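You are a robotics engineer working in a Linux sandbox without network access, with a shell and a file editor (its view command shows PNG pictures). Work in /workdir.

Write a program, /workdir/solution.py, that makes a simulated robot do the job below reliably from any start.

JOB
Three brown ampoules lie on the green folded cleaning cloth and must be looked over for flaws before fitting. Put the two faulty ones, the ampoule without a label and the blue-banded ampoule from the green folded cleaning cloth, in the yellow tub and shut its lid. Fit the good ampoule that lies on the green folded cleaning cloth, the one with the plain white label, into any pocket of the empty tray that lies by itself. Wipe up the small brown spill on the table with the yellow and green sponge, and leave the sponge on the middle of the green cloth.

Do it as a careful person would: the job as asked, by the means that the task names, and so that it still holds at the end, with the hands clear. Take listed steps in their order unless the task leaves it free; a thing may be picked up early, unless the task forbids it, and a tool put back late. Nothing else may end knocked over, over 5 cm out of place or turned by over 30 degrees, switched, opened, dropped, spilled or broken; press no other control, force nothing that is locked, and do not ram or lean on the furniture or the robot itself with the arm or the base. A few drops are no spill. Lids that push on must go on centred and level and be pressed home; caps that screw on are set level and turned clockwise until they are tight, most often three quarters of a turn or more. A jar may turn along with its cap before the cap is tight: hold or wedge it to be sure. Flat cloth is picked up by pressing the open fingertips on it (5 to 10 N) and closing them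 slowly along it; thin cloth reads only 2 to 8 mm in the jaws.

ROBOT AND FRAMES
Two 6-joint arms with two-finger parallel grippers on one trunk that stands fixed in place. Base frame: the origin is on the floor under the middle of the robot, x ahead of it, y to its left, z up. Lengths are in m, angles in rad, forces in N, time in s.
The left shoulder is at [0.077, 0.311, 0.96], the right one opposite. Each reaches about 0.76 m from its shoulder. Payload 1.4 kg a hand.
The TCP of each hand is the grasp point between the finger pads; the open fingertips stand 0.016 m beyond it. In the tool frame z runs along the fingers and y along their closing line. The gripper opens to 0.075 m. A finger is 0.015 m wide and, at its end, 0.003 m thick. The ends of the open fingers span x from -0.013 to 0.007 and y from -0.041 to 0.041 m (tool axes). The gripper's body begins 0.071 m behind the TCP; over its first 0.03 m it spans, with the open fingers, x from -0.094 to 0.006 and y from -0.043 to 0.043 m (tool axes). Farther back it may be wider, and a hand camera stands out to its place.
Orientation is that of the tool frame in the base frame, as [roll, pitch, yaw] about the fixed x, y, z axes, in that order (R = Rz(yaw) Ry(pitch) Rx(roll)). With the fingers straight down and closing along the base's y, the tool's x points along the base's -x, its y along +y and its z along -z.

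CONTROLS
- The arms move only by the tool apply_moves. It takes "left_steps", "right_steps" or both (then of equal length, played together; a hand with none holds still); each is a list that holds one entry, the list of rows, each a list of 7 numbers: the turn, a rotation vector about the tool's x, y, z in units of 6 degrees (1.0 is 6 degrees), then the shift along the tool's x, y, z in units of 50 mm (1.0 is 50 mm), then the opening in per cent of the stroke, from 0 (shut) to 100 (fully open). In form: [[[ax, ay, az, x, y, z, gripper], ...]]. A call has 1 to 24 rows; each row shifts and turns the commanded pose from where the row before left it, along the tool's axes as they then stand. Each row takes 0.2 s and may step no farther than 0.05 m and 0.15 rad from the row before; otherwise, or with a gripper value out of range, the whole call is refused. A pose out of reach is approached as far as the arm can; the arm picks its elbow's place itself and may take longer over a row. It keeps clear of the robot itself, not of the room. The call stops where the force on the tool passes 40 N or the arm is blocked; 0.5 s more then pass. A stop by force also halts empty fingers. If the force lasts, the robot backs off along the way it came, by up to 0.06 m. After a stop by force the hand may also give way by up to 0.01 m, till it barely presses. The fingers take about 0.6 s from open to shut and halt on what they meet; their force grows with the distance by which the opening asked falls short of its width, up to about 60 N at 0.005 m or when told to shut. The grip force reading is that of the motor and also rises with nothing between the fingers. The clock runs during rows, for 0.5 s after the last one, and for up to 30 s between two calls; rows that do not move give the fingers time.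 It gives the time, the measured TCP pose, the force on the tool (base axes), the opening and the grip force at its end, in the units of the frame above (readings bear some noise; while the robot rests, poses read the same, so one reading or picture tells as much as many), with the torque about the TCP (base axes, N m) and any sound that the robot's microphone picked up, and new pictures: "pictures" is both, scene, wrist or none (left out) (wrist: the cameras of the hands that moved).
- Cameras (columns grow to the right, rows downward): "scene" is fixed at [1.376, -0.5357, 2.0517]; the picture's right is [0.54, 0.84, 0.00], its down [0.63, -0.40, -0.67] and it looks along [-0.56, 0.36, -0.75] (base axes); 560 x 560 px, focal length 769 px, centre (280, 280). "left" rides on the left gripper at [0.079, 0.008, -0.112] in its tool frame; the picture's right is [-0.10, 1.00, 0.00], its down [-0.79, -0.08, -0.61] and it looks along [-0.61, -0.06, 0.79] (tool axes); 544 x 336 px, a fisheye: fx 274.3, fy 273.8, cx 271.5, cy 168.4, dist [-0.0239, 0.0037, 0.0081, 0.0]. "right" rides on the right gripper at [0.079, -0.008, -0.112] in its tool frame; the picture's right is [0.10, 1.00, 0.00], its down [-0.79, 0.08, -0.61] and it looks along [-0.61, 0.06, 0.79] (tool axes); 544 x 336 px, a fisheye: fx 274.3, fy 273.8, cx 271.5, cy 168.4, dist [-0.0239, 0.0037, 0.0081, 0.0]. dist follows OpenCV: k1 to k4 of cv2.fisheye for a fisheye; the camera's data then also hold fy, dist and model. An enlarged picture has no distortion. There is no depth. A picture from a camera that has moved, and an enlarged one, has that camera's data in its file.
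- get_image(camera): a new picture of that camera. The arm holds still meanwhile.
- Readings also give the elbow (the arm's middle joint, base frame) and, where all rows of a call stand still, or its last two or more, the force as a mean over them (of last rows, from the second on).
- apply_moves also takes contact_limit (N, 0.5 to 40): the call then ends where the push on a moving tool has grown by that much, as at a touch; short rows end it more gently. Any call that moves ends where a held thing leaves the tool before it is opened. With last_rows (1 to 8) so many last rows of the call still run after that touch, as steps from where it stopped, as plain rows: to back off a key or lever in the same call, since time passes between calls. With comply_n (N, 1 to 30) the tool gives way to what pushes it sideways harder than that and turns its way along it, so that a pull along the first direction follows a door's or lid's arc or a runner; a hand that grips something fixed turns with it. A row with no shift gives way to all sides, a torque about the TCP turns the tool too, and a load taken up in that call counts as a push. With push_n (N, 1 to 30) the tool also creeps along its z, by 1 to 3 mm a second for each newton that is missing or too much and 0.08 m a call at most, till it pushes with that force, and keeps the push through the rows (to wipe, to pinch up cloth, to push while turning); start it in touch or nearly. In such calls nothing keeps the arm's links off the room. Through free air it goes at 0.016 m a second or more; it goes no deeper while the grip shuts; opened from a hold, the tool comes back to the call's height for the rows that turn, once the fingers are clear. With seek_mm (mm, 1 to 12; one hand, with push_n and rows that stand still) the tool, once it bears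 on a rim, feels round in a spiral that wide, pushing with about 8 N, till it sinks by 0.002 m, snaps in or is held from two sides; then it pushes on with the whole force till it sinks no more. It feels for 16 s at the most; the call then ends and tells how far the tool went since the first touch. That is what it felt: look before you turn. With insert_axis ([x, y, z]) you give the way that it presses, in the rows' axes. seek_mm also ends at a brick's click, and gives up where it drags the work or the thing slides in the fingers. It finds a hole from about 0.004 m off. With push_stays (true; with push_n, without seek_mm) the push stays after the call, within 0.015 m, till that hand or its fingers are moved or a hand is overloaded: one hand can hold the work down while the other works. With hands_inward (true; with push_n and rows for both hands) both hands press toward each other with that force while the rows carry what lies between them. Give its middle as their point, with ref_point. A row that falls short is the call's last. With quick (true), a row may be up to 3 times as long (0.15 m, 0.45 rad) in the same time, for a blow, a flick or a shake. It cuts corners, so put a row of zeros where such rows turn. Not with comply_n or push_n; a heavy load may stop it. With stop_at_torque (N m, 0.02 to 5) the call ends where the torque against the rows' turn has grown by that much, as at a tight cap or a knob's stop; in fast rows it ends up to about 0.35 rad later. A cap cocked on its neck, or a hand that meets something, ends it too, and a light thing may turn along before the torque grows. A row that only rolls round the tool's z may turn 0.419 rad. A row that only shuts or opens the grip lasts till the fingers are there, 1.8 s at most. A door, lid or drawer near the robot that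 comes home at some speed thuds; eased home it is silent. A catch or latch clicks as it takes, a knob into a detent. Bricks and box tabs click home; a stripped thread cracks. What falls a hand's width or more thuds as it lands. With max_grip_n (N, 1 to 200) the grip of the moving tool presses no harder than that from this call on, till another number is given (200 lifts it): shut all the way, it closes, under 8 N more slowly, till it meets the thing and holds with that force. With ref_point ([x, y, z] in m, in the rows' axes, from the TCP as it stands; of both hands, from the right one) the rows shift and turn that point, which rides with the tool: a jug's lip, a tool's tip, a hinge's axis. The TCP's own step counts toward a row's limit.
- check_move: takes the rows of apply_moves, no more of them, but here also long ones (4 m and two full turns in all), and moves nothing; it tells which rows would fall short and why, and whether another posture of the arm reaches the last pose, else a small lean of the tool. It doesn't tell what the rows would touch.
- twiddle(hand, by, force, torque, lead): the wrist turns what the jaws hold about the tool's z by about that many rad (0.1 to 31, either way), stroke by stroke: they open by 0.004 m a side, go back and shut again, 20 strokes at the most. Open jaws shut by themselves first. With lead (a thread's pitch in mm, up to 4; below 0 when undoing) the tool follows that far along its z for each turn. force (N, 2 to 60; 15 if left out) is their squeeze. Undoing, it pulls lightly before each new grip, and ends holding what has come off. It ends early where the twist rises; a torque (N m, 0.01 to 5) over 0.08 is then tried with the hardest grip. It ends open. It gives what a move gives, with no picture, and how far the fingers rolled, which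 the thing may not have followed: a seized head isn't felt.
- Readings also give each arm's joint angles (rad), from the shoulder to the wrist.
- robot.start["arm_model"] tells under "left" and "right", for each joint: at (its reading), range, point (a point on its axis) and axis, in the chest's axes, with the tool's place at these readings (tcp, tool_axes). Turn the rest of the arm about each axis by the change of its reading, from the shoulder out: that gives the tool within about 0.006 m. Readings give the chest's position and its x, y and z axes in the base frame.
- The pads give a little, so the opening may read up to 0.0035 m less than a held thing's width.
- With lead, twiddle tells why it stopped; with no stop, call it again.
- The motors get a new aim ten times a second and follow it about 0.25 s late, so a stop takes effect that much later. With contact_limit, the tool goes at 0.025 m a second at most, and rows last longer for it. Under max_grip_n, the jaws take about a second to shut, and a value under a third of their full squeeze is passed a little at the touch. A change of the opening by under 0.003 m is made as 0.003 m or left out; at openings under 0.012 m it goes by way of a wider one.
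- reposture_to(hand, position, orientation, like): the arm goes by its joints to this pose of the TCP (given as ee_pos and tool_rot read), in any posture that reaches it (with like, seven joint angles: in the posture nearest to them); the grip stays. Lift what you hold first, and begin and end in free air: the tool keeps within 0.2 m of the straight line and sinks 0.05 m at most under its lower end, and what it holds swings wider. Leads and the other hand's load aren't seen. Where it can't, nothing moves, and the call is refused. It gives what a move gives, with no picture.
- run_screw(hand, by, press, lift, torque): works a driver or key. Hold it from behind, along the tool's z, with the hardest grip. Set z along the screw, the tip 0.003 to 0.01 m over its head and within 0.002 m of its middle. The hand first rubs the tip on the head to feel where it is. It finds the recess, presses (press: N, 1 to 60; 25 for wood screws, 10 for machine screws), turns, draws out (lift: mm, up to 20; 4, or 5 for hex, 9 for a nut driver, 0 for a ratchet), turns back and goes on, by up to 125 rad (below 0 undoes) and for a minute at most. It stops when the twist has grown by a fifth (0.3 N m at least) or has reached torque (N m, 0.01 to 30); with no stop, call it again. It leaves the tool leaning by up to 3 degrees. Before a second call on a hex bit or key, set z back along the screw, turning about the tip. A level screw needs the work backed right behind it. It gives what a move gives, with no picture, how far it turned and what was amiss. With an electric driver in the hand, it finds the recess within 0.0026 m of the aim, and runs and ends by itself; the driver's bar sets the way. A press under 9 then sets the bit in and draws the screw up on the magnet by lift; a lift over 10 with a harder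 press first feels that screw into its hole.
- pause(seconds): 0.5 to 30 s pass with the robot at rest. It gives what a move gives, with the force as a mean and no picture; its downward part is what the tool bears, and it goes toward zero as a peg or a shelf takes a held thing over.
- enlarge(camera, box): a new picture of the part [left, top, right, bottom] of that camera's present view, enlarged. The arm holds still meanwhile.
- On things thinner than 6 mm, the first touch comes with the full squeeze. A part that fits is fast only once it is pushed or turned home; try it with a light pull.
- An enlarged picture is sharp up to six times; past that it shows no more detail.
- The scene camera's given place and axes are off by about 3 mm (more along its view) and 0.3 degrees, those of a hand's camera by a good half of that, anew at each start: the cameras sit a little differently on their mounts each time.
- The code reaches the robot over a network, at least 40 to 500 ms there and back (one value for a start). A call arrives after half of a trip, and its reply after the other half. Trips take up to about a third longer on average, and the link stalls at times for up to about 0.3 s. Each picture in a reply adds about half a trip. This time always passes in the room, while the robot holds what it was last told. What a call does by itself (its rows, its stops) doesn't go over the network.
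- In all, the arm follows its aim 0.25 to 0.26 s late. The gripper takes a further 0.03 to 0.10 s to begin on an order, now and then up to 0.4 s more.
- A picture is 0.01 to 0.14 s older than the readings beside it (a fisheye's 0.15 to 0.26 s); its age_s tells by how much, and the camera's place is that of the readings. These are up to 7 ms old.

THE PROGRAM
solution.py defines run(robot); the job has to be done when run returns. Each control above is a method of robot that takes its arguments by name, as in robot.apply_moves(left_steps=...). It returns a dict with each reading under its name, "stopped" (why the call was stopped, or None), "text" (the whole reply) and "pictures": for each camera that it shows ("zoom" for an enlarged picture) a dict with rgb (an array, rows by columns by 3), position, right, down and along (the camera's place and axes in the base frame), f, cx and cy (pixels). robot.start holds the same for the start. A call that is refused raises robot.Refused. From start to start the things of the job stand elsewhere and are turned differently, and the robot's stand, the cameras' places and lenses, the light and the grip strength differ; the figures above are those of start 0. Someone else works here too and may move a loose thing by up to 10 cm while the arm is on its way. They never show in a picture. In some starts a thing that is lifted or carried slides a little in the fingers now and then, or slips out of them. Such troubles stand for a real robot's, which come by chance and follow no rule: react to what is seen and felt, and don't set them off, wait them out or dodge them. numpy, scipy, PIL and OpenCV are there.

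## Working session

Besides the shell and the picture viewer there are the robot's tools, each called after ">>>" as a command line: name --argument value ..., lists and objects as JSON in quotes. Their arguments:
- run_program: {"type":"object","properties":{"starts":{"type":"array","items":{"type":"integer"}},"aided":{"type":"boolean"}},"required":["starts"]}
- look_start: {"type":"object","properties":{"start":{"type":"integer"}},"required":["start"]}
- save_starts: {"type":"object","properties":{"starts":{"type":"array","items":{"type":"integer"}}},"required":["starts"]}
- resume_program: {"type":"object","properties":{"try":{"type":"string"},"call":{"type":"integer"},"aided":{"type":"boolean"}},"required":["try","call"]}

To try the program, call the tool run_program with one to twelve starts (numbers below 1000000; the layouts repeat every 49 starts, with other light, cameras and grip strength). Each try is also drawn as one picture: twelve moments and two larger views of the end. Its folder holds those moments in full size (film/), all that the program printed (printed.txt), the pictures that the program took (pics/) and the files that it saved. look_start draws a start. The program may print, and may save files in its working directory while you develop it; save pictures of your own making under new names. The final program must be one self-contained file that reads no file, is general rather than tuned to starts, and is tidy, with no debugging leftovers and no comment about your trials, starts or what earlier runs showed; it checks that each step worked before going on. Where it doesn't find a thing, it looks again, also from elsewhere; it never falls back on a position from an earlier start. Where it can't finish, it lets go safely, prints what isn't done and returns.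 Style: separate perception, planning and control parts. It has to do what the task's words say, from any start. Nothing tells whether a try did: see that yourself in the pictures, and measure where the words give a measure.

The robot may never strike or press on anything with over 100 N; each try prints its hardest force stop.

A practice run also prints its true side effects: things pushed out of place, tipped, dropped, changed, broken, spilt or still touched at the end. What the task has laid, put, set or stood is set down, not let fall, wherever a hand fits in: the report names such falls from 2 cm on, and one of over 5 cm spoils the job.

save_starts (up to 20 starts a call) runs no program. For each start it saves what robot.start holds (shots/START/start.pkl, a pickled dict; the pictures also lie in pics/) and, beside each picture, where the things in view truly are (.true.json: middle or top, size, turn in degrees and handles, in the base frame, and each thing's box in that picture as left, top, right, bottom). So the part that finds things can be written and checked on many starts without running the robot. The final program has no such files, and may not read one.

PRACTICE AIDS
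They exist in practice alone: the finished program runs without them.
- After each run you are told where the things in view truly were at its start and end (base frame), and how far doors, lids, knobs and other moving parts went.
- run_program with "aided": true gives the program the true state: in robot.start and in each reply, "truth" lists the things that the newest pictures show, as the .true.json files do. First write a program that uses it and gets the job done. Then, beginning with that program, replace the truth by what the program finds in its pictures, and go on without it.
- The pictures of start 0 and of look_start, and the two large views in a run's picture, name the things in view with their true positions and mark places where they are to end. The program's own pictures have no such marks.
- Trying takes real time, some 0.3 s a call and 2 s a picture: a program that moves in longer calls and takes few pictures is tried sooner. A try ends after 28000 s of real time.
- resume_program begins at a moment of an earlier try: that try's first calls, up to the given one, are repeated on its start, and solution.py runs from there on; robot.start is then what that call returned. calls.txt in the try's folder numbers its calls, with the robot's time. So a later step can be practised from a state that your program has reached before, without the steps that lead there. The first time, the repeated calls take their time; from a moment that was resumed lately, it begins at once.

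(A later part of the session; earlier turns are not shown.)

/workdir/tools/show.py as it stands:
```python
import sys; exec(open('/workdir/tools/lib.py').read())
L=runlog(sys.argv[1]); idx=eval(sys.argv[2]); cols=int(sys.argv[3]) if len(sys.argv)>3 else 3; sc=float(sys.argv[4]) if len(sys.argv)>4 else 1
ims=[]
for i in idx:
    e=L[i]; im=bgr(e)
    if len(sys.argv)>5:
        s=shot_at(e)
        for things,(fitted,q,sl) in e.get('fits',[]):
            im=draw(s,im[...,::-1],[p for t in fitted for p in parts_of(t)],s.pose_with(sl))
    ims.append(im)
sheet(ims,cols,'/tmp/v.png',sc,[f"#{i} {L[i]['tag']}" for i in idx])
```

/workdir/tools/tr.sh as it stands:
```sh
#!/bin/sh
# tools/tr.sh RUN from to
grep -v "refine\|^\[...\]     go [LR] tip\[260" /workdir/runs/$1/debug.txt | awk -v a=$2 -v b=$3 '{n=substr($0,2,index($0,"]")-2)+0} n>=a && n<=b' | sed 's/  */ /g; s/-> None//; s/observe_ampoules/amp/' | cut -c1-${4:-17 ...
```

```bash
cd /workdir && cat runs/027_start188/printed.txt | head -40; tools/tr.sh 027_start188 0 140 200
```

```text
done: find the things
done: put the ampoule without a label in the tub
  trouble: the grip missed the ampoule
  trouble: no grasp on the ampoule is within reach
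  trouble: no arm can take it there
  trouble: no arm can take it there
  trouble: no arm can take it there
NOT DONE: put the blue-banded ampoule in the tub (no arm can take it there)
NOT DONE: shut the tub's lid (an earlier step is not done)
  trouble: no grasp on the ampoule is within reach
  trouble: no grasp on the ampoule is within reach
  trouble: no grasp on the ampoule is within reach
  trouble: no grasp on the ampoule is within reach
  trouble: no arm can take it there
NOT DONE: fit the good ampoule into the tray (no arm can take it there)
done: wipe up the spill
  trouble: no arm can take it there
  trouble: no arm can take it there
  trouble: no arm can take it there
  trouble: no arm can take it there
  trouble: the sponge lies off the middle of the cloth
NOT DONE: leave the sponge on the middle of the cloth (the sponge lies off the middle of the cloth)
done: clear the hands
[ 0] > take_stock 
[ 1] sight #0 -> {cloth[452, 174, 720] y0} 
[ 1] sight #0 -> {} 
[ 1] sight #0 -> {tray[393, -27, 720] y-0} 
[ 1] sight #0 -> {sponge[617, -287, 720] y-73} 
[ 1] sight #0 -> {spill[392, -192, 720] y0} 
[ 3] > survey (tub)
[ 4] sight #1 -> {} 
[ 5] go R tip[355, -257, 943] t7  [0.0, 0.3, 1.5]
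[ 7] sight #2 -> {} 
[ 9] go L tip[346, 153, 943] t7  [0.8, -2.2, -0.5]
[ 11] sight #3 -> {tub[577, -67, 720] y146 lid121} 
[ 11] > inspect R tray
[ 13] go R tip[339, -71, 868] t7  [-5.1, -1.6, -1.3]
[ 15] sight #4 -> {spill[397, -171, 720] y0, tray[390, -2, 720] y2} 
[ 16] sight #5 -> {tray[390, -2, 720] y3} 
[ 18] sight #6 -> {tray[393, -27, 720] y-0} 
[ 18] > inspect L tray
[ 19] go L tip[355, 30, 811] t13  [-5.4, -1.5, -3.4]
[ 21] sight #7 -> {cloth[446, 166, 720] y0, tray[397, -30, 720] y-1} 
[ 22] sight #8 -> {tray[396, -30, 720] y-1} 
[ 22] > inspect R tray
[ 24] go R tip[341, -74, 868] t7  [-3.3, -1.7, -3.9]
[ 26] sight #9 -> {spill[396, -174, 720] y0, tray[390, -3, 720] y3} 
[ 27] sight #10 -> {tray[390, -3, 720] y3} 
[ 27] learn  left[-4.0, -0.0, 1.8][-24.7, -33.3, 9.7]
[ 27] learn  right[-13.6, -16.1, -1.7][7.3, 112.1, -52.4]
[ 27] sight #6 -> {cloth[453, 172, 720] y0} 
[ 27] sight #6 -> {} 
[ 27] sight #6 -> {tray[393, -27, 720] y-0} 
[ 27] sight #6 -> {sponge[618, -287, 720] y-73} 
[ 27] > inspect R tub
[ 28] go R tip[494, -104, 931] t19  [1.7, -0.1, -0.5]
[ 30] sight #11 -> {tub[609, -86, 720] y146 lid121} 
[ 30] PRINT done: find the things
[ 30] > discard bare
[ 30] > find_ampoule bare
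[ 32] go L tip[426, 182, 818] t7  [4.3, -5.2, 1.7]
[ 34] sight #12 -> {cloth[439, 170, 720] y0, tray[388, -30, 720] y-1} 
[ 35] amp #13 bare -> True {ampoule[447, 172, 745] y-1, ampoule[446, 117, 745] y-3, ampoule[448, 223, 745] y-1}
[ 35] > pick L bare
[ 36] grip L 0.032  0.0319 tip[430, 177, 820] t8
[ 37] go L tip[436, 223, 802] t6  [-4.5, -0.3, -3.3]
[ 39] amp #14 bare -> True {ampoule[447, 172, 745] y-1, ampoule[446, 117, 745] y-3, ampoule[445, 224, 745] y-1}
[ 49] lower L tip[436, 224, 754] t6 0.033 -> True tip[435, 222, 741] t6 F[0.7, 1.2, 6.6]
[ 50] grip L 0 15  0.0095 tip[436, 223, 741] t6
[ 51] > lay_aside L
[ 53] go L tip[332, 27, 883] t7  [-2.2, 0.9, 0.2]
[ 55] > lay L Plan(17.6)
[ 56] go L tip[444, 44, 757] t6  [3.0, -1.7, 0.6]
[ 63] lower L tip[444, 44, 732] t6 0.033 -> True tip[442, 45, 720] t6 F[3.6, -2.2, 6.9]
[ 65] grip L 0.032  0.0323 tip[435, 52, 721] t6
[ 66] > find_ampoule bare
[ 67] go L tip[426, 66, 818] t7  [-2.1, -2.4, -0.2]
[ 69] sight #17 -> {spill[387, -199, 720] y0, tray[390, -27, 720] y-1} 
[ 70] amp #18 bare -> True {ampoule[447, 172, 745] y-1, ampoule[448, 117, 745] y-1, ampoule[447, 54, 725] y44}
[ 70] > pick R bare
[ 72] grip R 0.032  0.0327 tip[256, -468, 992] t1
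[ 73] go R tip[435, 43, 781] t12  [-0.7, -0.5, -1.5]
[ 75] sight #19 -> {} 
[ 76] amp #20 bare -> True {ampoule[447, 172, 745] y-1, ampoule[448, 117, 745] y-1, ampoule[447, 58, 725] y45}
[ 86] lower R tip[441, 52, 733] t12 0.033 -> True tip[442, 52, 721] t12 F[4.8, 5.1, 7.7]
[ 88] grip R 0 15  0.0095 tip[442, 52, 722] t12
[ 91] go R tip[611, -87, 843] t30  [4.8, 1.9, 1.6]
[ 93] tub_is_below R -> False 
[ 93] > inspect R tub
[ 94] go R tip[524, -119, 931] t19  [-3.1, -1.5, -2.7]
[ 96] sight #22 -> {sponge[616, -297, 720] y-73, tub[606, -82, 720] y147 lid124} 
[ 97] go R tip[609, -84, 843] t30  [1.0, 0.9, 2.0]
[ 99] tub_is_below R -> False 
[ 99] > inspect R tub
[100] go R tip[522, -116, 931] t19  [-4.1, -3.9, -3.5]
[102] sight #24 -> {sponge[615, -297, 720] y-73, tub[606, -82, 720] y147 lid124} 
[103] go R tip[609, -84, 843] t30  [1.8, 1.2, -1.0]
[105] grip R 0.019  0.0194 tip[601, -87, 767] t29
[107] PRINT done: put the ampoule without a label in the tub
[107] > discard blue
[107] > find_ampoule blue
[109] go L tip[421, 181, 818] t7  [-2.5, -1.6, -2.1]
[111] sight #25 -> {cloth[439, 169, 720] y0, tray[389, -30, 720] y-1} 
[112] amp #26 blue -> True {ampoule[447, 116, 745] y-5, ampoule[447, 171, 745] y-1}
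[112] > pick R blue
[114] grip R 0.032  0.0323 tip[259, -470, 993] t0
[116] go R tip[416, 172, 794] t42  [-0.9, 1.4, -0.1]
[118] amp #27 blue -> False {ampoule[447, 116, 745] y-5, ampoule[447, 171, 745] y-1}
[119] go R tip[411, 127, 830] t19  [0.9, 1.1, 1.7]
[121] amp #28 blue -> True {ampoule[455, 128, 745] y-1, ampoule[457, 186, 745] y-2}
[122] go R tip[426, 184, 794] t42  [-1.5, -2.4, -4.0]
[124] amp #29 blue -> False {ampoule[455, 128, 745] y-1, ampoule[457, 186, 745] y-2}
[125] go R tip[416, 136, 824] t25  [-3.3, -3.4, -5.2]
[127] amp #30 blue -> True {ampoule[461, 131, 745] y-2, ampoule[460, 191, 745] y-2}
[128] go R tip[426, 184, 794] t42  [-0.0, 1.2, 3.2]
[133] lower R tip[451, 191, 754] t42 0.033 -> True tip[453, 195, 759] t43 F[-1.9, 0.0, 6.0]
[134] grip R 0 15  0.0 tip[456, 192, 759] t43
[135] grip R 0.032  0.0319 tip[455, 198, 760] t44
[137] PRINT trouble: the grip missed the ampoule
[137] > recover 
[138] > discard blue
[138] > find_ampoule blue
```

```bash
cd /workdir && cat src/b1_geometry.py; tools/tr.sh 027_start188 138 215 200; ls runs/027_start188; cat runs/027_start188/*.txt | grep -i "ampoule.*\[" | head
```

```text
# =============================================================================
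# Geometry and kinematics
# =============================================================================

UP = np.array([0.0, 0.0, 1.0])
HANDS = ("left", "right")
SHOULDER_AXIS = {"left": np.array([0.06, 0.3, 0.96]), "right": np.array([0.06, -0.3, 0.96])}
SHOULDER_OFFSET, UPPER_ARM, FOREARM, FOREARM_CRANK, WRIST_LINK = 0.02, 0.264, 0.2522, 0.2402, 0.0741
WRIST_IN_TOOL = np.array([-0.044, 0.0, -0.1662])
TIP_IN_TOOL = np.array([0.0, 0.0, 0.016])
STROKE = 0.075
JOINT_LOW = np.array([-2.0, -1.45, 0.36, -1.47, -1.45, -1.99])
JOINT_HIGH = np.array([2.0, 1.98, 2.72, 1.47, 1.45, 1.99])


def unit(v):
    v = np.asarray(v, float)
    return v / np.maximum(np.linalg.norm(v, axis=-1, keepdims=True), 1e-12)


def wrap(angle, period=2 * np.pi):
    return (angle + period / 2) % period - period / 2


def heading(yaw):
    yaw = np.asarray(yaw, float)
    return np.stack([np.cos(yaw), np.sin(yaw), np.zeros_like(yaw)], axis=-1)


def turn(rotvec):
    shape = np.shape(rotvec)
    return Rotation.from_rotvec(np.reshape(rotvec, (-1, 3))).as_matrix().reshape(*shape, 3)


def turn_of(matrix):
    return Rotation.from_matrix(matrix).as_rotvec()


def frame(position, rotation=np.eye(3)):
    """Homogeneous pose, or a stack of them."""
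    position, rotation = np.asarray(position, float), np.asarray(rotation, float)
    pose = np.zeros(np.broadcast_shapes(position.shape[:-1], rotation.shape[:-2]) + (4, 4))
    pose[..., :3, :3], pose[..., :3, 3], pose[..., 3, 3] = rotation, position, 1.0
    return pose


def carry(pose, points):
    """Points given in a pose's own axes, expressed in its parent's."""
    return np.asarray(points) @ np.swapaxes(pose[..., :3, :3], -1, -2) + (
        pose[..., None, :3, 3] if pose.ndim > 2 and np.ndim(points) > 1 else pose[..., :3, 3])


def shifted(pose, shift):
    moved = pose.copy()
    moved[..., :3, 3] += shift
    return moved


def tool_rotation(yaw, tilt, lean=0.0):
    """Fingers down, then tilted toward the heading `yaw` and leant to its left."""
    angles = np.stack(np.broadcast_arrays(yaw, np.negative(tilt), lean), axis=-1).astype(float)
    return Rotation.from_euler("ZYX", angles).as_matrix() @ np.diag([-1.0, 1.0, -1.0])


def tool_pose(point, rotation, in_tool=TIP_IN_TOOL):
    """The tool pose that brings a point of the tool (by default the fingertips) to `point`."""
    return frame(np.asarray(point) - rotation @ in_tool, rotation)


def tip_of(pose):
    return pose[..., :3, 3] + pose[..., :3, :3] @ TIP_IN_TOOL


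def slanted(pose, slant):
    """A pose tilted about the base's x and y and raised, by the three parts of `slant`."""
    return frame(pose[..., :3, 3] + slant[2] * UP, turn([slant[0], slant[1], 0.0]) @ pose[..., :3, :3])


def gap_between(a, b):
    """Distance and angle between two poses."""
    return np.linalg.norm(a[:3, 3] - b[:3, 3]), np.linalg.norm(turn_of(a[:3, :3].T @ b[:3, :3]))


def line_between(a, b, step, angle_step=0.11):
    """Poses from a (left out) to b with the fingertips on a straight line."""
    start, end, twist = tip_of(a), tip_of(b), turn_of(a[:3, :3].T @ b[:3, :3])
    count = int(np.ceil(max(np.linalg.norm(end - start) / step, np.linalg.norm(twist) / angle_step, 1)))
    share = np.arange(1, count + 1)[:, None] / count
    return tool_pose(start + share * (end - start), a[:3, :3] @ turn(share * twist))


def bearing(hand, point):
    """The heading in which an arm reaches out to a point."""
    offset = point - SHOULDER_AXIS[hand]
    return np.arctan2(offset[..., 1], offset[..., 0])


def solve_arm(hand, pose):
    """Joint angles (base, shoulder, elbow bend, wrist pitch, wrist yaw, roll) for tool poses."""
    x, z = pose[..., :3, 0], pose[..., :3, 2]
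    wrist = pose[..., :3, 3] + pose[..., :3, :3] @ WRIST_IN_TOOL - SHOULDER_AXIS[hand]
    base = np.arctan2(wrist[..., 1], wrist[..., 0])
    out, side = heading(base), heading(base + np.pi / 2)
    sideways = np.sum(z * side, axis=-1)
    link = unit(z - sideways[..., None] * side)
    knuckle = wrist - WRIST_LINK * link
    reach, height = np.sum(knuckle * out, axis=-1) - SHOULDER_OFFSET, knuckle[..., 2]
    cosine = (reach ** 2 + height ** 2 - UPPER_ARM ** 2 - FOREARM ** 2) / (2 * UPPER_ARM * FOREARM)
    bend = np.arccos(np.clip(cosine, -1, 1))
    shoulder = np.arctan2(reach, height) - np.arctan2(FOREARM * np.sin(bend), UPPER_ARM + FOREARM * np.cos(bend))
    pitch = np.arctan2(-link[..., 2], np.sum(link * out, axis=-1)) - (shoulder + bend + FOREARM_CRANK - np.pi / 2)
    across = np.cross(side, link)
    roll = np.arctan2(np.sum(x * np.cross(z, across), axis=-1), np.sum(x * across, axis=-1))
    return np.stack([base, shoulder, bend, wrap(pitch), np.arcsin(np.clip(sideways, -1, 1)), roll], axis=-1)


def arm_links(hand, joints):
    """Elbow, knuckle (wrist pitch joint), wrist yaw axis and tool pose for joint angles."""
    base, shoulder, bend, pitch, yaw, roll = np.moveaxis(np.asarray(joints)[..., None], -2, 0)
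    out, side = heading(base[..., 0]), heading(base[..., 0] + np.pi / 2)
    elbow = SHOULDER_AXIS[hand] + (SHOULDER_OFFSET + UPPER_ARM * np.sin(shoulder)) * out
    elbow = elbow + UPPER_ARM * np.cos(shoulder) * UP
    knuckle = elbow + FOREARM * (np.sin(shoulder + bend) * out + np.cos(shoulder + bend) * UP)
    slope = shoulder + bend + FOREARM_CRANK - np.pi / 2 + pitch
    link = np.cos(slope) * out - np.sin(slope) * UP
    z, across = np.cos(yaw) * link + np.sin(yaw) * side, np.cross(side, link)
    x = np.cos(roll) * across + np.sin(roll) * np.cross(z, across)
    rotation = np.stack([x, np.cross(z, x), z], axis=-1)
    return elbow, knuckle, across, frame(knuckle + WRIST_LINK * link - rotation @ WRIST_IN_TOOL, rotation)


def joint_margin(joints):
    """How far (rad) the joints stay inside their working ranges; negative when out of reach."""
    return np.minimum(joints - JOINT_LOW, JOINT_HIGH - joints).min(axis=-1)



class Skew:
    """How far a hand truly stands from where its motors read it."""

    def __init__(self, hand):
        self.hand, self.learnt = hand, False
        self.shift, self.twist = np.zeros(3), np.zeros(3)       # the usual skew, in axes that swing with the arm
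        self.slant = np.zeros(3)                                # what the last picture showed beyond that

    def _swing(self, reading):
        return turn(bearing(self.hand, reading[..., :3, 3])[..., None] * UP)

    def _offset(self, pose, swing):
        return frame(pose[..., :3, 3] + swing @ self.shift, turn(swing @ self.twist) @ pose[..., :3, :3])

    def usual_pose(self, reading):
        return self._offset(reading, self._swing(reading))

    def true_pose(self, reading):
        return slanted(self.usual_pose(reading), self.slant)

    def reading(self, true_pose):
        pose = slanted(true_pose, -self.slant)
        return self._offset(pose, -self._swing(self._offset(pose, -self._swing(pose))))

    def learn(self, reading, true_pose):
        swing = self._swing(reading)
        self.shift = (true_pose - reading)[:3, 3] @ swing
        self.twist = turn_of(true_pose[:3, :3] @ reading[:3, :3].T) @ swing
        self.slant, self.learnt = np.zeros(3), True
[138] > discard blue
[138] > find_ampoule blue
[141] go L tip[434, 198, 818] t7  [-3.8, 1.4, -3.8]
[143] sight #31 -> {cloth[443, 181, 720] y0, tray[388, -31, 720] y-1} 
[144] amp #32 blue -> True {ampoule[452, 117, 745] y1, ampoule[451, 144, 745] y-0}
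[144] > pick L blue
[145] grip L 0.032  0.0327 tip[430, 199, 815] t6
[146] go L tip[430, 156, 797] t31  [-3.7, -1.0, -0.5]
[148] amp #33 blue -> True {ampoule[451, 118, 745] y-0, ampoule[450, 144, 745] y0}
[148] PRINT trouble: no grasp on the ampoule is within reach
[148] > recover 
[149] > discard blue
[149] > find_ampoule blue
[150] go L tip[425, 154, 818] t7  [-0.4, -0.4, 0.3]
[152] sight #34 -> {cloth[445, 171, 720] y0, tray[389, -30, 720] y-1} 
[153] amp #35 blue -> True {ampoule[451, 118, 745] y1, ampoule[451, 145, 745] y0}
[153] > find_ampoule blue
[153] go L tip[426, 155, 818] t7  [-0.9, -1.0, -0.1]
[154] sight #36 -> {cloth[445, 174, 720] y0, tray[389, -30, 720] y-1} 
[155] amp #37 blue -> True {ampoule[451, 119, 745] y-2, ampoule[451, 145, 745] y0}
[155] > find_ampoule blue
[155] go L tip[425, 155, 818] t7  [-0.6, -1.2, -0.6]
[156] sight #38 -> {cloth[444, 174, 720] y0, tray[389, -29, 720] y-1} 
[157] amp #39 blue -> True {ampoule[451, 119, 745] y-2, ampoule[451, 145, 745] y0}
[157] PRINT trouble: no arm can take it there
[157] > recover 
[158] > discard blue
[158] > find_ampoule blue
[158] go L tip[425, 155, 818] t7  [-0.5, -1.4, -0.6]
[159] sight #40 -> {cloth[446, 173, 720] y0, tray[389, -30, 720] y-1} 
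[160] amp #41 blue -> True {ampoule[451, 119, 745] y-2, ampoule[451, 145, 745] y0}
[160] > find_ampoule blue
[160] go L tip[426, 155, 818] t7  [-0.5, -1.4, -0.8]
[161] sight #42 -> {cloth[446, 173, 720] y0, tray[389, -29, 720] y-1} 
[162] amp #43 blue -> True {ampoule[451, 119, 745] y-2, ampoule[451, 145, 745] y0}
[162] > find_ampoule blue
[162] go L tip[426, 155, 818] t7  [-0.6, -1.3, -0.6]
[163] sight #44 -> {cloth[445, 173, 720] y0, tray[389, -29, 720] y-1} 
[164] amp #45 blue -> True {ampoule[451, 119, 745] y-2, ampoule[451, 145, 745] y1}
[164] PRINT trouble: no arm can take it there
[164] > recover 
[165] > discard blue
[165] > find_ampoule blue
[165] go L tip[426, 155, 818] t7  [-0.8, -1.3, -0.2]
[166] sight #46 -> {cloth[444, 172, 720] y0, tray[389, -30, 720] y-1} 
[167] amp #47 blue -> True {ampoule[451, 120, 745] y-2, ampoule[451, 145, 745] y0}
[167] > find_ampoule blue
[167] go L tip[425, 155, 818] t7  [-0.3, -1.6, -0.8]
[168] sight #48 -> {cloth[444, 172, 720] y0, tray[389, -30, 720] y-1} 
[169] amp #49 blue -> True {ampoule[451, 119, 745] y-2, ampoule[451, 145, 745] y0}
[169] > find_ampoule blue
[169] go L tip[425, 155, 818] t7  [-0.4, -1.5, -0.4]
[170] sight #50 -> {cloth[446, 172, 720] y0, tray[389, -30, 720] y-1} 
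[171] amp #51 blue -> True {ampoule[451, 119, 745] y-2, ampoule[451, 145, 745] y0}
[171] PRINT trouble: no arm can take it there
[171] PRINT NOT DONE: put the blue-banded ampoule in the tub (no arm can take it there)
[171] PRINT NOT DONE: shut the tub's lid (an earlier step is not done)
[171] > fit_good_ampoule 
[171] > find_ampoule plain
[172] go L tip[426, 131, 818] t7  [-1.6, -1.1, -2.0]
[174] sight #52 -> {cloth[445, 172, 720] y0, tray[390, -29, 720] y-1} 
[175] amp #53 plain -> True {ampoule[451, 145, 745] y1, ampoule[451, 120, 745] y-1}
[175] > find_ampoule plain
[176] go L tip[427, 131, 818] t7  [-0.6, 0.8, -0.7]
[178] sight #54 -> {cloth[448, 175, 720] y0, tray[391, -28, 720] y-1} 
[179] amp #55 plain -> True {ampoule[453, 146, 745] y1, ampoule[454, 120, 745] y1}
[179] > find_ampoule plain
[180] go L tip[429, 131, 818] t7  [2.7, -1.0, 1.8]
[182] sight #56 -> {cloth[447, 176, 720] y0, tray[391, -28, 720] y-1} 
[183] amp #57 plain -> True {ampoule[453, 146, 745] y1, ampoule[454, 120, 745] y1}
[183] > pick L plain
[184] grip L 0.032  0.0327 tip[432, 130, 820] t8
[185] go L tip[434, 104, 793] t43  [-1.9, 1.2, -2.9]
[187] amp #58 plain -> True {ampoule[460, 152, 745] y-171, ampoule[460, 128, 745] y-2, ampoule[460, 160, 745] y175}
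[187] PRINT trouble: no grasp on the ampoule is within reach
[187] > recover 
[188] > fit_good_ampoule 
[188] > find_ampoule plain
[189] go L tip[435, 139, 818] t7  [0.2, 0.7, 1.6]
[191] sight #59 -> {cloth[445, 173, 720] y0, tray[390, -28, 720] y-1} 
[192] amp #60 plain -> True {ampoule[452, 146, 745] y1, ampoule[460, 160, 745] y175, ampoule[452, 121, 745] y-2}
[192] > find_ampoule plain
[193] go L tip[428, 132, 818] t7  [0.4, 0.4, -2.2]
[195] sight #61 -> {cloth[448, 174, 720] y0, tray[389, -29, 720] y-1} 
[196] amp #62 plain -> True {ampoule[452, 144, 745] y1, ampoule[460, 160, 745] y175, ampoule[453, 118, 745] y1}
[196] > pick L plain
[197] grip L 0.032  0.0327 tip[427, 132, 817] t7
[198] go L tip[434, 102, 793] t43  [-1.8, 1.9, -3.0]
[200] amp #63 plain -> True {ampoule[461, 155, 745] y-171, ampoule[460, 160, 745] y175, ampoule[465, 131, 745] y-2}
[200] PRINT trouble: no grasp on the ampoule is within reach
[200] > recover 
[201] > fit_good_ampoule 
[201] > find_ampoule plain
[202] go L tip[440, 141, 818] t7  [-3.3, 0.8, -4.5]
[204] sight #64 -> {cloth[448, 174, 720] y0, tray[390, -28, 720] y-1} 
[205] amp #65 plain -> True {ampoule[452, 146, 745] y1, ampoule[460, 160, 745] y175, ampoule[452, 121, 745] y-2}
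[205] > find_ampoule plain
[206] go L tip[427, 132, 818] t7  [-1.4, 0.3, -3.2]
[208] sight #66 -> {cloth[444, 171, 720] y0, tray[389, -30, 720] y-1} 
[209] amp #67 plain -> True {ampoule[451, 144, 745] y1, ampoule[460, 160, 745] y175, ampoule[451, 119, 745] y-2}
[209] > find_ampoule plain
[210] go L tip[427, 130, 818] t7  [-0.9, 0.4, 0.7]
[212] sight #68 -> {cloth[447, 172, 720] y0, tray[389, -29, 720] y-1} 
[213] amp #69 plain -> True {ampoule[452, 144, 745] y1, ampoule[460, 160, 745] y175, ampoule[453, 118, 745] y1}
[213] > pick L plain
[214] grip L 0.032  0.0327 tip[426, 131, 821] t7
[215] go L tip[434, 102, 793] t43  [-2.6, 1.0, -4.3]
calls.txt
debug.txt
film
film.png
log.pkl
pics
printed.txt
solution.py
[ 35]       refine #13 ['ampoule', 'ampoule', 'ampoule'] (0.685, 0.756, 0.91) [-0.1, -0.5, 0.6]
[ 35]     observe_ampoules #13 bare -> True {ampoule[447, 172, 745] y-1, ampoule[446, 117, 745] y-3, ampoule[448, 223, 745] y-1}
[ 39]       refine #14 ['ampoule'] (0.914) [-0.1, 0.9, -0.8]
[ 39]     observe_ampoules #14 bare -> True {ampoule[447, 172, 745] y-1, ampoule[446, 117, 745] y-3, ampoule[445, 224, 745] y-1}
[ 70]       refine #18 ['ampoule'] (0.69) [-0.2, 0.2, -1.1]
[ 70]       refine #18 ['ampoule'] (0.777) [-0.2, 0.2, -1.1]
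[ 70]     observe_ampoules #18 bare -> True {ampoule[447, 172, 745] y-1, ampoule[448, 117, 745] y-1, ampoule[447, 54, 725] y44}
[ 76]       refine #20 ['ampoule'] (0.663) [4.1, 9.2, -3.8]
[ 76]     observe_ampoules #20 bare -> True {ampoule[447, 172, 745] y-1, ampoule[448, 117, 745] y-1, ampoule[447, 58, 725] y45}
[112]       refine #26 ['ampoule', 'ampoule'] (0.447, 0.703) [-0.1, -0.2, 0.6]
```

```bash
cd /workdir && cat src/e_planning.py
```

```text
# =============================================================================
# Planning: reach, clearance and routes
# =============================================================================

JAWS = {"ampoule": 0.032, "sponge": STROKE}        # opening for the approach
TUB_JAWS, DRAG_JAWS, POCKET_JAWS = 0.019, 0.02, 0.021
HOVER = 0.055
EASY_TILT, MOST_TILT = 30, 42                      # of the fingers in a grasp, in degrees
ROOMY = 0.032                                      # clearance kept on the way between places
HEEL = 0.0239                                      # from an ampoule's middle to the edge of its foot
HEEL_ENTRY = -0.0218                               # where along a pocket that edge goes in
WIPE_PATH = np.array([[0, 0], [0, 1], [0, -1], [1, -1], [1, 1], [-1, 1], [-1, -1], [0, -1], [0, 1], [0, -1], [0, 0]])
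WIPE_HALF = (0.014, 0.034)


@dataclass(frozen=True)
class Plan:
    """Key poses of an action. `held` is the pose, in the tool's axes, that a grasped thing will have."""
    cost: float = np.inf
    poses: np.ndarray = None
    held: np.ndarray = None

    def __bool__(self):
        return bool(np.isfinite(self.cost))


def boxes_of(thing):
    """A thing as boxes: (pose, half sizes)."""
    def box(half, low, high, x=0.0, y=0.0, parent=np.eye(4)):
        return thing.pose @ parent @ frame([x, y, (low + high) / 2]), np.array([*half, (high - low) / 2])

    if thing.kind == "tub":
        (x, y), wall, lid = TUB_HALF, TUB_WALL / 2, lid_frame(thing.lid)
        return ([box((wall, y), 0, TUB_HEIGHT, x=side * (x - wall)) for side in (1, -1)]
                + [box((x, wall), 0, TUB_HEIGHT, y=side * (y - wall)) for side in (1, -1)]
                + [box((length / 2, half_width), 0, LID_THICKNESS, x=length / 2, parent=lid)
                   for length, half_width in ((LID_LENGTH, LID_HALF_WIDTH), (TAB_LENGTH, TAB_HALF_WIDTH))])
    sizes = {"cloth": (CLOTH_HALF, 0, CLOTH_HEIGHT), "sponge": (SPONGE_HALF, 0, SPONGE_HEIGHT),
             "tray": (TRAY_HALF, 0, TRAY_HEIGHT), "ampoule": ((0.025, AMPOULE_RADIUS), -AMPOULE_RADIUS, AMPOULE_RADIUS)}
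    return [box(*sizes[thing.kind])] if thing.kind in sizes else []


def box_gap(points, pose, half):
    """Signed distances of points from a box."""
    axes, middle = pose[:3, :3].astype(points.dtype), pose[:3, 3] @ pose[:3, :3]
    x, y, z = (np.abs(points @ axes[:, k] - float(middle[k])) - float(half[k]) for k in range(3))
    outside = np.sqrt(np.maximum(x, 0) ** 2 + np.maximum(y, 0) ** 2 + np.maximum(z, 0) ** 2)
    return outside + np.minimum(np.maximum(np.maximum(x, y), z), 0)


def skin_of(kind):
    """Points on a thing that can be carried, in its own axes."""
    if kind == "sponge":
        return np.vstack([rim_of(SPONGE_HALF, z, 0.015) for z in (0, SPONGE_HEIGHT)])
    return revolved([(-0.025, 0.005), (-0.012, 0.005), (0.0, 0.005), (0.012, 0.003), (0.025, 0.002)], 4)


def hull_of(opening, kind=None, held=None):
    """The hand and its load as rows of x, y, z (tool axes), radius, and 1 for the parts that do the touching."""
    def balls(points, radius, front=0):
        points = np.asarray(points, float)
        doubt = 0.05 * np.linalg.norm(points - TIP_IN_TOOL, axis=1) * (1 - front)     # the tilt is never exact
        return np.column_stack([points, radius + doubt, np.full(len(points), front)])

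    rows = [balls(finger_points(side, opening, 0.01), 0.0, 1) for side in (1, -1)]
    rows += [balls(palm_points(0.025), 0.002), balls(lattice([-0.044], [0], [-0.11, -0.14, -0.166]), 0.031),
             balls(lattice([-0.086], [-0.02, 0.02], [-0.098]), 0.014),
             balls(lattice(span(-0.01, 0.06, 0.018), [0], [-0.117]), 0.014), balls([HOUSING_IN_TOOL], HOUSING_RADIUS - 0.003)]
    if kind:
        rows.append(balls(carry(held, skin_of(kind)), 0.0, 1))
    return np.vstack(rows)


class Planner:
    """Plans for one arm, among the things as they are known."""

    BEAM = frame([0.035, 0.0, 0.807]), np.array([0.12, 0.44, 0.022])       # the arms stand on it
    FURNITURE = [("table", frame([0.72, 0.0, TABLE_Z - 0.1]), np.array([0.48, 1.0, 0.1])), ("beam", *BEAM),
                 ("shoulders", frame([0.03, 0.0, 0.9]), np.array([0.08, 0.35, 0.08]))]
    CLUTTER = 0.012         # extra height above the table for all but the fingers and their load

    def __init__(self, skew, things):
        self.hand, self.skew, self.things = skew.hand, skew, things
        self.boxes = self.FURNITURE + [(name, *box) for name, thing in things.items() for box in boxes_of(thing)]

    def without(self, name):
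        return Planner(self.skew, {key: thing for key, thing in self.things.items() if key != name})

    def joints(self, poses):
        return solve_arm(self.hand, self.skew.reading(poses))

    def strain(self, poses):
        """A cost for nearing the joints' limits; infinite out of reach."""
        margin = joint_margin(self.joints(poses))
        return np.where(margin < 0, np.inf, 12 * np.maximum(0.3 - margin, 0) ** 2)

    def gaps(self, points):
        """For each box, its name and the points' signed distances from it."""
        points = points.astype(np.float32)
        return ((name, box_gap(points, pose, half)) for name, pose, half in self.boxes)

    def clearance(self, poses, hull, touching=()):
        """The arm's least distance from anything; fingers and load may meet what `touching` names."""
        flat = poses.reshape(-1, 4, 4)
        elbow, knuckle, across, _ = arm_links(self.hand, solve_arm(self.hand, flat))
        arm = np.stack([knuckle, 0.7 * knuckle + 0.3 * elbow, carry(flat, WRIST_IN_TOOL) - 0.055 * across], axis=1)
        radius, front = np.append(hull[:, 3], [0.05, 0.045, 0.045]), np.append(hull[:, 4], [0, 0, 0])
        housing = carry(self.skew.reading(flat), HOUSING_IN_TOOL)      # the robot shuns its beam by its own readings
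        least = box_gap(housing, *self.BEAM) - HOUSING_RADIUS
        for name, gap in self.gaps(np.concatenate([carry(flat, hull[:, :3]), arm], axis=1)):
            allowance = radius + self.CLUTTER * (1 - front) * (name == "table") - front * (name in touching)
            least = np.minimum(least, (gap - allowance.astype(np.float32)).min(axis=1))
        return least.reshape(poses.shape[:-2])

    def cheapest(self, poses, costs, hull, wanted, touching=(), least=0.004):
        """Of candidates (each a row of key poses), the index and the full cost of the best."""
        costs = costs + self.strain(poses).max(axis=1)
        chosen, best = 0, np.inf
        for batch in np.array_split(np.argsort(costs), len(costs) // 40 + 1):
            if costs[batch[0]] >= best:
                break
            gap = self.clearance(poses[batch], hull, touching).min(axis=1)
            total = costs[batch] + np.where(gap < least, np.inf, 4 * np.maximum(1 - gap / wanted, 0) ** 2)
            if total.min() < best:
                chosen, best = batch[total.argmin()], total.min()
        return chosen, best

    def best_of(self, poses, *demands, **options):
        chosen, cost = self.cheapest(poses, *demands, **options)
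        return Plan(cost, poses[chosen])

    def sweep(self, start, goal, step):
        """Poses from start (left out) to goal with every joint turning evenly."""
        first, last = self.joints(start), self.joints(goal)
        distance, angle = gap_between(start, goal)
        count = int(np.ceil(max(1.15 * distance / step, angle / 0.11, np.abs(last - first).max() / 0.13, 1)))
        joints = first + np.arange(1, count + 1)[:, None] / count * (last - first)
        return self.skew.true_pose(arm_links(self.hand, joints)[3])

    def ways_out(self, pose):
        """A pose, and the poses within reach that lie higher, back along the fingers or closer to the robot."""
        inward = -heading(bearing(self.hand, pose[:3, 3]) + np.array([0, 0.9, -0.9]))
        backs = np.vstack([np.outer([0, -0.035, -0.08], pose[:3, 2]), 0.05 * inward, 0.11 * inward])
        shifts = np.concatenate([backs + rise * UP for rise in (0, 0.025, 0.055, 0.1, 0.15, 0.2)])[1:]
        ways = frame(pose[:3, 3] + shifts, pose[:3, :3])
        return np.concatenate([[pose], ways[np.isfinite(self.strain(ways))]])

    def route(self, start, goal, hull, step):
        """The shortest way that draws out, swings over and goes in with room to spare; None if there is none."""
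        ends = np.array([start, goal])
        end_gaps = self.clearance(ends, hull)

        def lack_along(first, path):
            """By how much a path comes closer to things than it should; infinite where it may touch them."""
            dense = np.concatenate([path, (path + np.concatenate([[first], path[:-1]])) / 2])
            away = np.linalg.norm(tip_of(dense)[:, None] - tip_of(ends), axis=-1)
            gap = self.clearance(dense, hull)
            lack = np.max(np.minimum(ROOMY, (end_gaps + 0.25 * away).min(axis=1)) - gap)
            return lack if gap.min() > min(0.004, end_gaps.min() - 0.002) else np.inf

        outs, overs = ways = self.ways_out(start), self.ways_out(goal)
        leg_lack = cache(lambda end, way: way and lack_along(ends[end], line_between(ends[end], ways[end][way], step)))
        out_length, in_length = (np.linalg.norm(tip_of(way) - tip_of(way[0]), axis=1) for way in ways)
        lengths = 1.2 * (out_length[:, None] + in_length) + np.linalg.norm(tip_of(outs)[:, None] - tip_of(overs), axis=-1)
        best, least_lack = None, 0.7 * ROOMY
        for out, over in zip(*np.unravel_index(np.argsort(lengths, axis=None), lengths.shape)):
            lack = max(leg_lack(0, out), leg_lack(1, over))
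            if lack < least_lack - 0.001:
                swing = self.sweep(outs[out], overs[over], step)
                lack = max(lack, lack_along(outs[out], swing))
            if lack < least_lack - 0.001:
                best, least_lack = np.concatenate([line_between(start, outs[out], step)[:None if out else 0], swing,
                                                   line_between(overs[over], goal, step)[:None if over else 0]]), lack
                if lack < 0.002:
                    break
        return best


# =============================================================================
# Planning: the poses for each action
# =============================================================================

def raised(poses, *heights):
    """For each pose, a row of key poses at these heights above it."""
    return np.stack([shifted(poses, np.multiply.outer(height, UP)) for height in heights], axis=-3)


def plan_view(planner, point, distance, hull, target=None, yaw=None, aside=False):
    """A pose from which the hand's camera looks down on a point, past the fingers and past other things.

    With `aside` the point appears beside a bulky load.
    """
    ahead = bearing(planner.hand, point)
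    turns, tilts, scales, sides = lattice(np.radians(np.arange(-90, 91, 15)), np.radians(np.arange(-5, 56, 6)),
                                          [1, 1.25], [-0.6, 0.6] if aside else [0]).T
    lens, aim = np.array([0.079, 0, -0.112]), unit(np.array([-0.42, 0, 0.91]) + sides[:, None] * [0, 1, 0])
    rotations = tool_rotation(ahead + turns, tilts)
    poses = frame(point - np.einsum("nij,nj->ni", rotations, lens + distance * scales[:, None] * aim), rotations)
    sight = point + np.linspace(0.1, 0.8, 12)[:, None, None] * (carry(poses, lens) - point)
    hidden = sum(ramp(-gap.min(axis=0), -0.035, 0) for name, gap in planner.gaps(sight) if name == "tub" != target)
    costs = 2 * np.abs(tilts - 0.1) + np.abs(wrap(ahead + turns - (ahead if yaw is None else yaw))) + scales + hidden
    return planner.best_of(poses[:, None], costs, hull, 0.045, least=0.02)


def grasp_choices(name, thing, most_tilt):
    """Ways to grip a thing: tool poses, the thing's pose in the hand once the jaws have aligned it, and costs."""
    tilts = span(0 if name == "plain" else 6, most_tilt, 6)
    if thing.kind == "ampoule":             # the foot of the good one has to stick out far enough for its pocket
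        flip, twist, tilt, lean, along = lattice([0, 180], span(-30, 30, 10), tilts, [-8, 0, 8],
                                                 [-0.003 if name == "plain" else -0.009]).T
        height, costs = -0.0037, np.abs(tilt - 8) / 25 + (twist / 18) ** 2 + (lean / 8) ** 2
    else:
        flip, twist, tilt, lean, along = lattice([0, 180], span(-12, 12, 6), tilts, span(-8, 8, 4), span(-0.02, 0.02, 0.01)).T
        height = 0.007 + 0.0003 * np.abs(lean)
        costs = np.abs(tilt - 18) / 30 + (twist / 9) ** 2 + (lean / 7) ** 2 + (along / 0.018) ** 2
    flip, twist, tilt, lean = np.radians([flip, twist, tilt, lean])
    points = carry(thing.pose, np.stack(np.broadcast_arrays(along, 0.0, height), axis=-1))
    aligned = tool_pose(points, tool_rotation(thing.yaw + flip, tilt))
    return tool_pose(points, tool_rotation(thing.yaw + flip + twist, tilt, lean)), np.linalg.inv(aligned) @ thing.pose, costs


def any_purpose(planner, held):
    return 0.0


def plan_grasp(planner, name, purpose, most_tilt=MOST_TILT):
    """The grasp that is best together with what follows; `purpose(planner, held)` is the cost of that."""
    thing = planner.things[name]
    poses, helds, costs = grasp_choices(name, thing, most_tilt)
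    keys, hull = raised(poses, HOVER / 2, HOVER / 2, 0), hull_of(JAWS[thing.kind])
    keys[:, 0] = shifted(keys[:, 0], -0.6 * HOVER * poses[:, :3, 2])
    touching = ("table", "cloth", name) + ("tray", "tub") * (thing.ground == "plastic")
    later = planner.without(name)
    floor = costs + planner.strain(keys).max(axis=1)
    rough = np.column_stack([helds[:, 0, 0] / 0.02, helds[:, 2, 0] / 0.02, helds[:, 0, 3] / 0.006]).round()
    groups = np.unique(rough, axis=0, return_inverse=True)[1].ravel()
    best = Plan()
    for group in sorted(set(groups), key=lambda g: floor[groups == g].min()):
        members = np.flatnonzero(groups == group)
        if floor[members].min() >= best.cost - 0.2:
            break
        chosen, cost = planner.cheapest(keys[members], costs[members], hull, 0.015, touching)
        if cost < best.cost:
            held = helds[members[chosen]]
            best = min(best, Plan(cost + purpose(later, held), keys[members[chosen]], held), key=lambda plan: plan.cost)
    return best


def plan_drag(planner):
    """Poses above the sponge, with the fingertips on its top, and where they have drawn it toward the arm."""
    sponge, best = planner.things["sponge"], Plan()
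    top, ahead = sponge.position + SPONGE_HEIGHT * UP, bearing(planner.hand, sponge.position)
    ways, lengths = lattice(np.radians(span(-45, 45, 15)), [0.06, 0.09]).T
    pulls = -lengths[:, None] * heading(ahead + ways)
    for swing, tilt in np.radians(lattice([-30, 0, 30], span(15, 55, 10))):
        on = tool_pose(top, tool_rotation(ahead + swing, tilt))
        poses = np.array([[shifted(on, 0.04 * UP), on, shifted(on, pull / 2), shifted(on, pull)] for pull in pulls])
        costs = np.abs(ways) + 20 * (lengths.max() - lengths) + abs(swing) + tilt
        hull = hull_of(DRAG_JAWS, "sponge", np.linalg.inv(on) @ sponge.pose)
        best = min(best, planner.without("sponge").best_of(poses, costs, hull, 0.02, ("table",)), key=lambda plan: plan.cost)
    return best


def plan_tub_release(planner, held):
    """Poses above the tub and as deep inside it as the hand fits with its ampoule."""
    tub, hull = planner.things["tub"], hull_of(TUB_JAWS, "ampoule", held)
    turns, tilts, leans, depths = lattice(np.radians(span(-75, 75, 15)), np.radians(span(0, 80, 10)),
                                          np.radians([-20, 0, 20]), span(-0.015, 0.069, 0.012)).T
    rotations = tool_rotation(bearing(planner.hand, tub.position) + turns - tub.yaw, tilts, leans)
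    points = (hull[:, :3] - TIP_IN_TOOL) @ np.swapaxes(rotations, 1, 2)
    inside = (points[..., 2] - depths[:, None] < 0.008) & (hull[:, 4] > 0)
    inside[:, -len(skin_of("ampoule")):] = True
    room = np.subtract(TUB_HALF, TUB_WALL)
    low = -room - np.where(inside[..., None], points[..., :2], np.inf).min(axis=1)
    high = room - np.where(inside[..., None], points[..., :2], -np.inf).max(axis=1)
    spare, middle = (high - low) / 2, (high + low) / 2
    toward = unit((SHOULDER_AXIS[planner.hand] - tub.position) @ tub.pose[:3, :2])
    places = np.concatenate([middle + share * np.maximum(spare - 0.012, 0) * np.clip(2 * toward, -1, 1) for share in (0, 1)])
    rotations, depths, lowest = (np.concatenate([values] * 2) for values in (rotations, depths, points[..., 2][:, hull[:, 4] > 0].min(axis=1)))
    poses = tub.pose @ tool_pose(np.column_stack([places, TUB_HEIGHT - depths]), rotations)
    fall = TUB_HEIGHT - depths + lowest - TUB_WALL
    costs = np.tile(np.where(spare.min(axis=1) < 0.008, np.inf, np.abs(leans) + 0.3 * np.abs(turns)), 2)
    costs = costs + np.maximum(fall - 0.02, 0) / 0.025 + np.where(fall < 0.01, np.inf, 0) + np.repeat([0, 0.3], len(turns))
    rise = np.maximum(depths - lowest + 0.022, 0)
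    return planner.best_of(raised(poses, rise, rise / 2, 0 * rise), costs, hull, 0.014)


def plan_lid_push(planner, goal):
    """Shut fingertips that come in behind the lid and lead it round its hinge to the angle `goal`."""
    tub, hull = planner.things["tub"], hull_of(0.0)
    yaws, tilts, leans = lattice(np.radians(span(-100, 100, 12.5)), np.radians(span(0, 80, 10)), np.radians(span(-60, 60, 20))).T
    rotations = tool_rotation(bearing(planner.hand, tub.position) + yaws, tilts, leans)
    index, out, aside = lattice(np.arange(len(yaws)), [0.054, 0.068], [-0.034, -0.017, 0, 0.017, 0.034]).T
    index, fingers = index.astype(int), hull[hull[:, 4] > 0, :3] - TIP_IN_TOOL

    def pushing(angle, chosen, gap=0.0):
        """Poses that just touch the lid at an angle, and how far the touch is from being square."""
        lid = tub.pose @ lid_frame(angle)
        x, y, z = np.moveaxis(fingers @ np.swapaxes(rotations[index[chosen]], 1, 2) @ lid[:3, :3], -1, 0)
        on_lid = (x + out[chosen, None] < TAB_LENGTH) & (np.abs(y + aside[chosen, None]) < LID_HALF_WIDTH + 0.004)
        on_lid &= (x + out[chosen, None] < LID_LENGTH + 0.004) | (np.abs(y + aside[chosen, None]) < TAB_HALF_WIDTH + 0.008)
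        lead = np.where(on_lid, -z, 0)
        tips = np.column_stack([out[chosen], aside[chosen], LID_THICKNESS + lead.max(axis=1) + gap])
        return tool_pose(carry(lid, tips), rotations[index[chosen]]), (lead / (np.hypot(x, y) + 0.012)).max(axis=1)

    usable = np.flatnonzero(np.isfinite(planner.strain(
        tool_pose(carry(tub.pose @ lid_frame(tub.lid), np.column_stack([out, aside, 0 * out])), rotations[index]))))
    if not len(usable):
        return Plan()
    behind = pushing(tub.lid, usable, 0.018)[0]
    arc, slips = zip(*(pushing(angle, usable) for angle in np.linspace(tub.lid, goal, 4)))
    poses = np.stack([shifted(behind, -0.045 * behind[:, :3, 2]), behind, *arc], axis=1)
    costs = 6 * np.max(slips, axis=0) ** 2 + (aside[usable] / 0.04) ** 2 + (0.068 - out[usable]) / 0.03
    costs += (0.4 * np.abs(yaws) + 0.5 * np.abs(leans) + (1.5 if goal == 0 else 0.3) * tilts)[index[usable]]
    swung = Planner(planner.skew, {**planner.things, "tub": replace(tub, lid=0.0)})
    order = np.argsort(costs + planner.strain(poses).max(axis=1))[:600]
    entry = planner.clearance(poses[order, :2], hull).min(axis=1)
    costs = costs[order] + np.where(entry < 0.008, np.inf, 4 * np.maximum(1 - entry / 0.016, 0) ** 2)
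    chosen, cost = swung.cheapest(poses[order, 2:5], costs + planner.strain(poses[order]).max(axis=1), hull, 0.015)
    best = usable[order[chosen:chosen + 1]]
    arc = [pushing(angle, best)[0][0] for angle in span(tub.lid, goal, 0.12)]
    return Plan(cost, np.array([*poses[order[chosen], :2], *arc]))


def heel_of(pose):
    """The lowest point of an ampoule that slopes down toward its foot."""
    axis = pose[:3, 0]
    return pose[:3, 3] - HEEL * axis - 0.005 * unit(UP - axis[2] * axis)


def seat_pose(tray, heel, slope):
    """An ampoule that slopes down along the pockets, with its lowest point at `heel` in the tray's axes."""
    pose = frame(np.zeros(3), turn([0, -slope, 0]))
    return tray.pose @ shifted(pose, heel - heel_of(pose))


def choose_pocket(planner, held):
    """The pocket and the ampoule's slope that the arm serves most easily, and the cost of that."""
    if held[0, 0] > 0:                      # the foot has to point at the camera
        return None, None, np.inf
    pockets, slopes = lattice(POCKETS, np.radians([22, 19, 16])).T
    poses = np.array([seat_pose(planner.things["tray"], [HEEL_ENTRY - 0.002, pocket, 0.004], slope)
                      for pocket, slope in zip(pockets, slopes)]) @ np.linalg.inv(held)
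    costs = (pockets / 0.06) ** 2 + 25 * (slopes.max() - slopes)
    chosen, cost = planner.cheapest(raised(poses, 0.03, 0), costs, hull_of(0.016, "ampoule", held), 0.015, ("table", "tray"))
    return pockets[chosen], slopes[chosen], cost


def plan_wipe(planner, held):
    """A pose above the spill, then the corners of the sponge's way over it."""
    spill, turns = planner.things["spill"], np.radians(span(-105, 105, 15))
    yaws = bearing(planner.hand, spill.position) + turns + np.pi * (held[0, 0] > 0)
    way = frame([[0, 0, 0.035], *np.column_stack([WIPE_PATH * WIPE_HALF, np.zeros(len(WIPE_PATH))])])
    keys = frame(spill.position, turn(yaws[:, None] * UP))[:, None] @ way @ np.linalg.inv(held)
    return planner.best_of(keys, 0.4 * np.abs(turns), hull_of(0.04, "sponge", held), 0.02, ("table",))


def plan_laying(planner, kind, held, places, yaw=None):
    """Poses above and at the first-rate one of `places` (rows of x, y, z, cost), the thing turned near `yaw`."""
    index, yaws, slopes = lattice(np.arange(len(places)), np.radians(np.arange(0, 360, 15)), np.radians([-10, -5, 0, 5, 10])).T
    places = np.asarray(places)[index.astype(int)]
    rotations = turn(yaws[:, None] * UP) @ turn(slopes[:, None] * [0, 1, 0])
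    lift = 0.04 * np.abs(slopes) if kind == "sponge" else AMPOULE_RADIUS + 0.02 * np.abs(slopes)
    poses = frame(places[:, :3] + lift[:, None] * UP, rotations) @ np.linalg.inv(held)
    costs = places[:, 3] + 6 * np.abs(slopes) + 0.3 * np.abs(planner.joints(poses)[:, 5])
    if yaw is not None:
        costs += 2 * np.abs(wrap(yaws - yaw, SYMMETRY[kind]))
    return planner.best_of(raised(poses, 0.035, 0), costs, hull_of(JAWS[kind], kind, held), 0.02, ("table", "cloth"))
```

```bash
cd /workdir && python3 tools/show.py 027_start188 "[26,27,28,29,30,32]" 3 0.8 1; tools/tr.sh 027_start157 0 400 200 | grep -n "pick\|amp #\|missed\|lower\|grip [LR] 0 \|learn" | cut -c1-190 | head -70
```

```text
20:[ 17] learn  left[1.5, -6.8, 2.1][66.7, -37.3, 12.2]
21:[ 17] learn  right[-12.8, -13.2, -0.4][6.6, 86.2, -5.6]
34:[ 25] amp #10 bare -> True {ampoule[446, 117, 745] y-0, ampoule[446, 61, 745] y1, ampoule[446, 168, 745] y0}
35:[ 25] > pick R bare
38:[ 31] amp #11 bare -> True {ampoule[446, 117, 745] y-0, ampoule[446, 61, 745] y1, ampoule[470, 181, 745] y1}
40:[ 34] amp #12 bare -> True {ampoule[446, 117, 745] y-0, ampoule[446, 61, 745] y1, ampoule[480, 185, 745] y-3}
41:[ 39] lower R tip[471, 185, 754] t43 0.033 -> True tip[474, 189, 761] t44 F[-8.2, -12.9, 5.4]
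42:[ 40] grip R 0 15  0.0 tip[476, 191, 760] t44
44:[ 43] PRINT trouble: the grip missed the ampoule
50:[ 50] amp #14 bare -> True {ampoule[451, 119, 745] y-1, ampoule[446, 61, 745] y1, ampoule[451, 169, 745] y-1}
51:[ 50] > pick R bare
54:[ 56] amp #15 bare -> False {ampoule[451, 119, 745] y-1, ampoule[446, 61, 745] y1, ampoule[451, 169, 745] y-1}
56:[ 59] amp #16 bare -> True {ampoule[461, 140, 745] y-3, ampoule[459, 79, 745] y1, ampoule[462, 195, 745] y0}
58:[ 62] amp #17 bare -> True {ampoule[461, 140, 745] y-3, ampoule[459, 79, 745] y1, ampoule[477, 185, 745] y0}
59:[ 67] lower R tip[468, 185, 754] t42 0.033 -> True tip[472, 190, 762] t43 F[2.0, 5.4, 3.9]
60:[ 68] grip R 0 15  0.0037 tip[472, 191, 763] t44
62:[ 71] PRINT trouble: the grip missed the ampoule
68:[ 78] amp #19 bare -> True {ampoule[454, 121, 745] y-1, ampoule[459, 79, 745] y1, ampoule[454, 177, 745] y11}
69:[ 78] > pick R bare
72:[ 84] amp #20 bare -> False {ampoule[454, 121, 745] y-1, ampoule[459, 79, 745] y1, ampoule[454, 177, 745] y11}
74:[ 87] amp #21 bare -> True {ampoule[466, 143, 745] y-3, ampoule[464, 81, 745] y0, ampoule[462, 204, 745] y11}
76:[ 90] amp #22 bare -> False {ampoule[466, 143, 745] y-3, ampoule[464, 81, 745] y0, ampoule[462, 204, 745] y11}
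78:[ 93] amp #23 bare -> True {ampoule[465, 139, 745] y1, ampoule[464, 81, 745] y0, ampoule[461, 202, 745] y9}
80:[ 99] lower R tip[452, 201, 754] t42 0.033 -> True tip[455, 205, 763] t43 F[3.8, 8.1, 1.6]
81:[100] grip R 0 15  0.0075 tip[457, 206, 763] t44
90:[117] amp #26 blue -> True {ampoule[454, 72, 745] y-2, ampoule[456, 125, 745] y-1}
91:[117] > pick R blue
94:[123] amp #27 blue -> True {ampoule[454, 72, 745] y-2, ampoule[469, 133, 745] y-1}
95:[128] lower R tip[460, 133, 754] t36 0.033 -> True tip[461, 136, 757] t36 F[0.5, 1.9, 6.5]
96:[129] grip R 0 15  0.0057 tip[463, 138, 757] t37
99:[132] PRINT trouble: the grip missed the ampoule
105:[139] amp #29 blue -> True {ampoule[454, 69, 745] y-3, ampoule[452, 111, 745] y-2}
106:[139] > pick R blue
109:[145] amp #30 blue -> True {ampoule[454, 76, 745] y-2, ampoule[452, 119, 745] y-3}
110:[151] lower R tip[443, 120, 754] t30 0.033 -> True tip[446, 122, 747] t31 F[-0.5, -0.2, 2.6]
111:[152] grip R 0 15  0.0093 tip[447, 125, 747] t31
121:[169] grip L 0 15  0.0 tip[455, -26, 956] t31
127:[180] grip R 0 15  0.0 tip[508, -153, 939] t19
144:[196] amp #38 plain -> True {ampoule[454, 70, 745] y-2}
148:[199] > pick L plain
151:[203] amp #40 plain -> True {ampoule[452, 70, 745] y-2}
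152:[213] lower L tip[449, 70, 754] t6 0.033 -> True tip[448, 70, 739] t6 F[5.1, -2.5, 6.8]
153:[214] grip L 0 15  0.0095 tip[449, 73, 739] t6
180:[255] > pick R sponge
184:[266] lower R tip[541, -318, 731] t24 0.03 -> True tip[545, -318, 725] t24 F[-2.6, -0.2, 2.5]
185:[268] grip R 0 9  0.049 tip[547, -318, 734] t24
187:[277] lower R tip[378, -271, 739] t24 0.036 -> True tip[380, -271, 728] t24 F[-5.7, -1.5, 12.9]
198:[292] lower R tip[450, 128, 757] t24 0.033 -> True tip[452, 131, 756] t25 F[-1.7, -3.4, 3.2]
```

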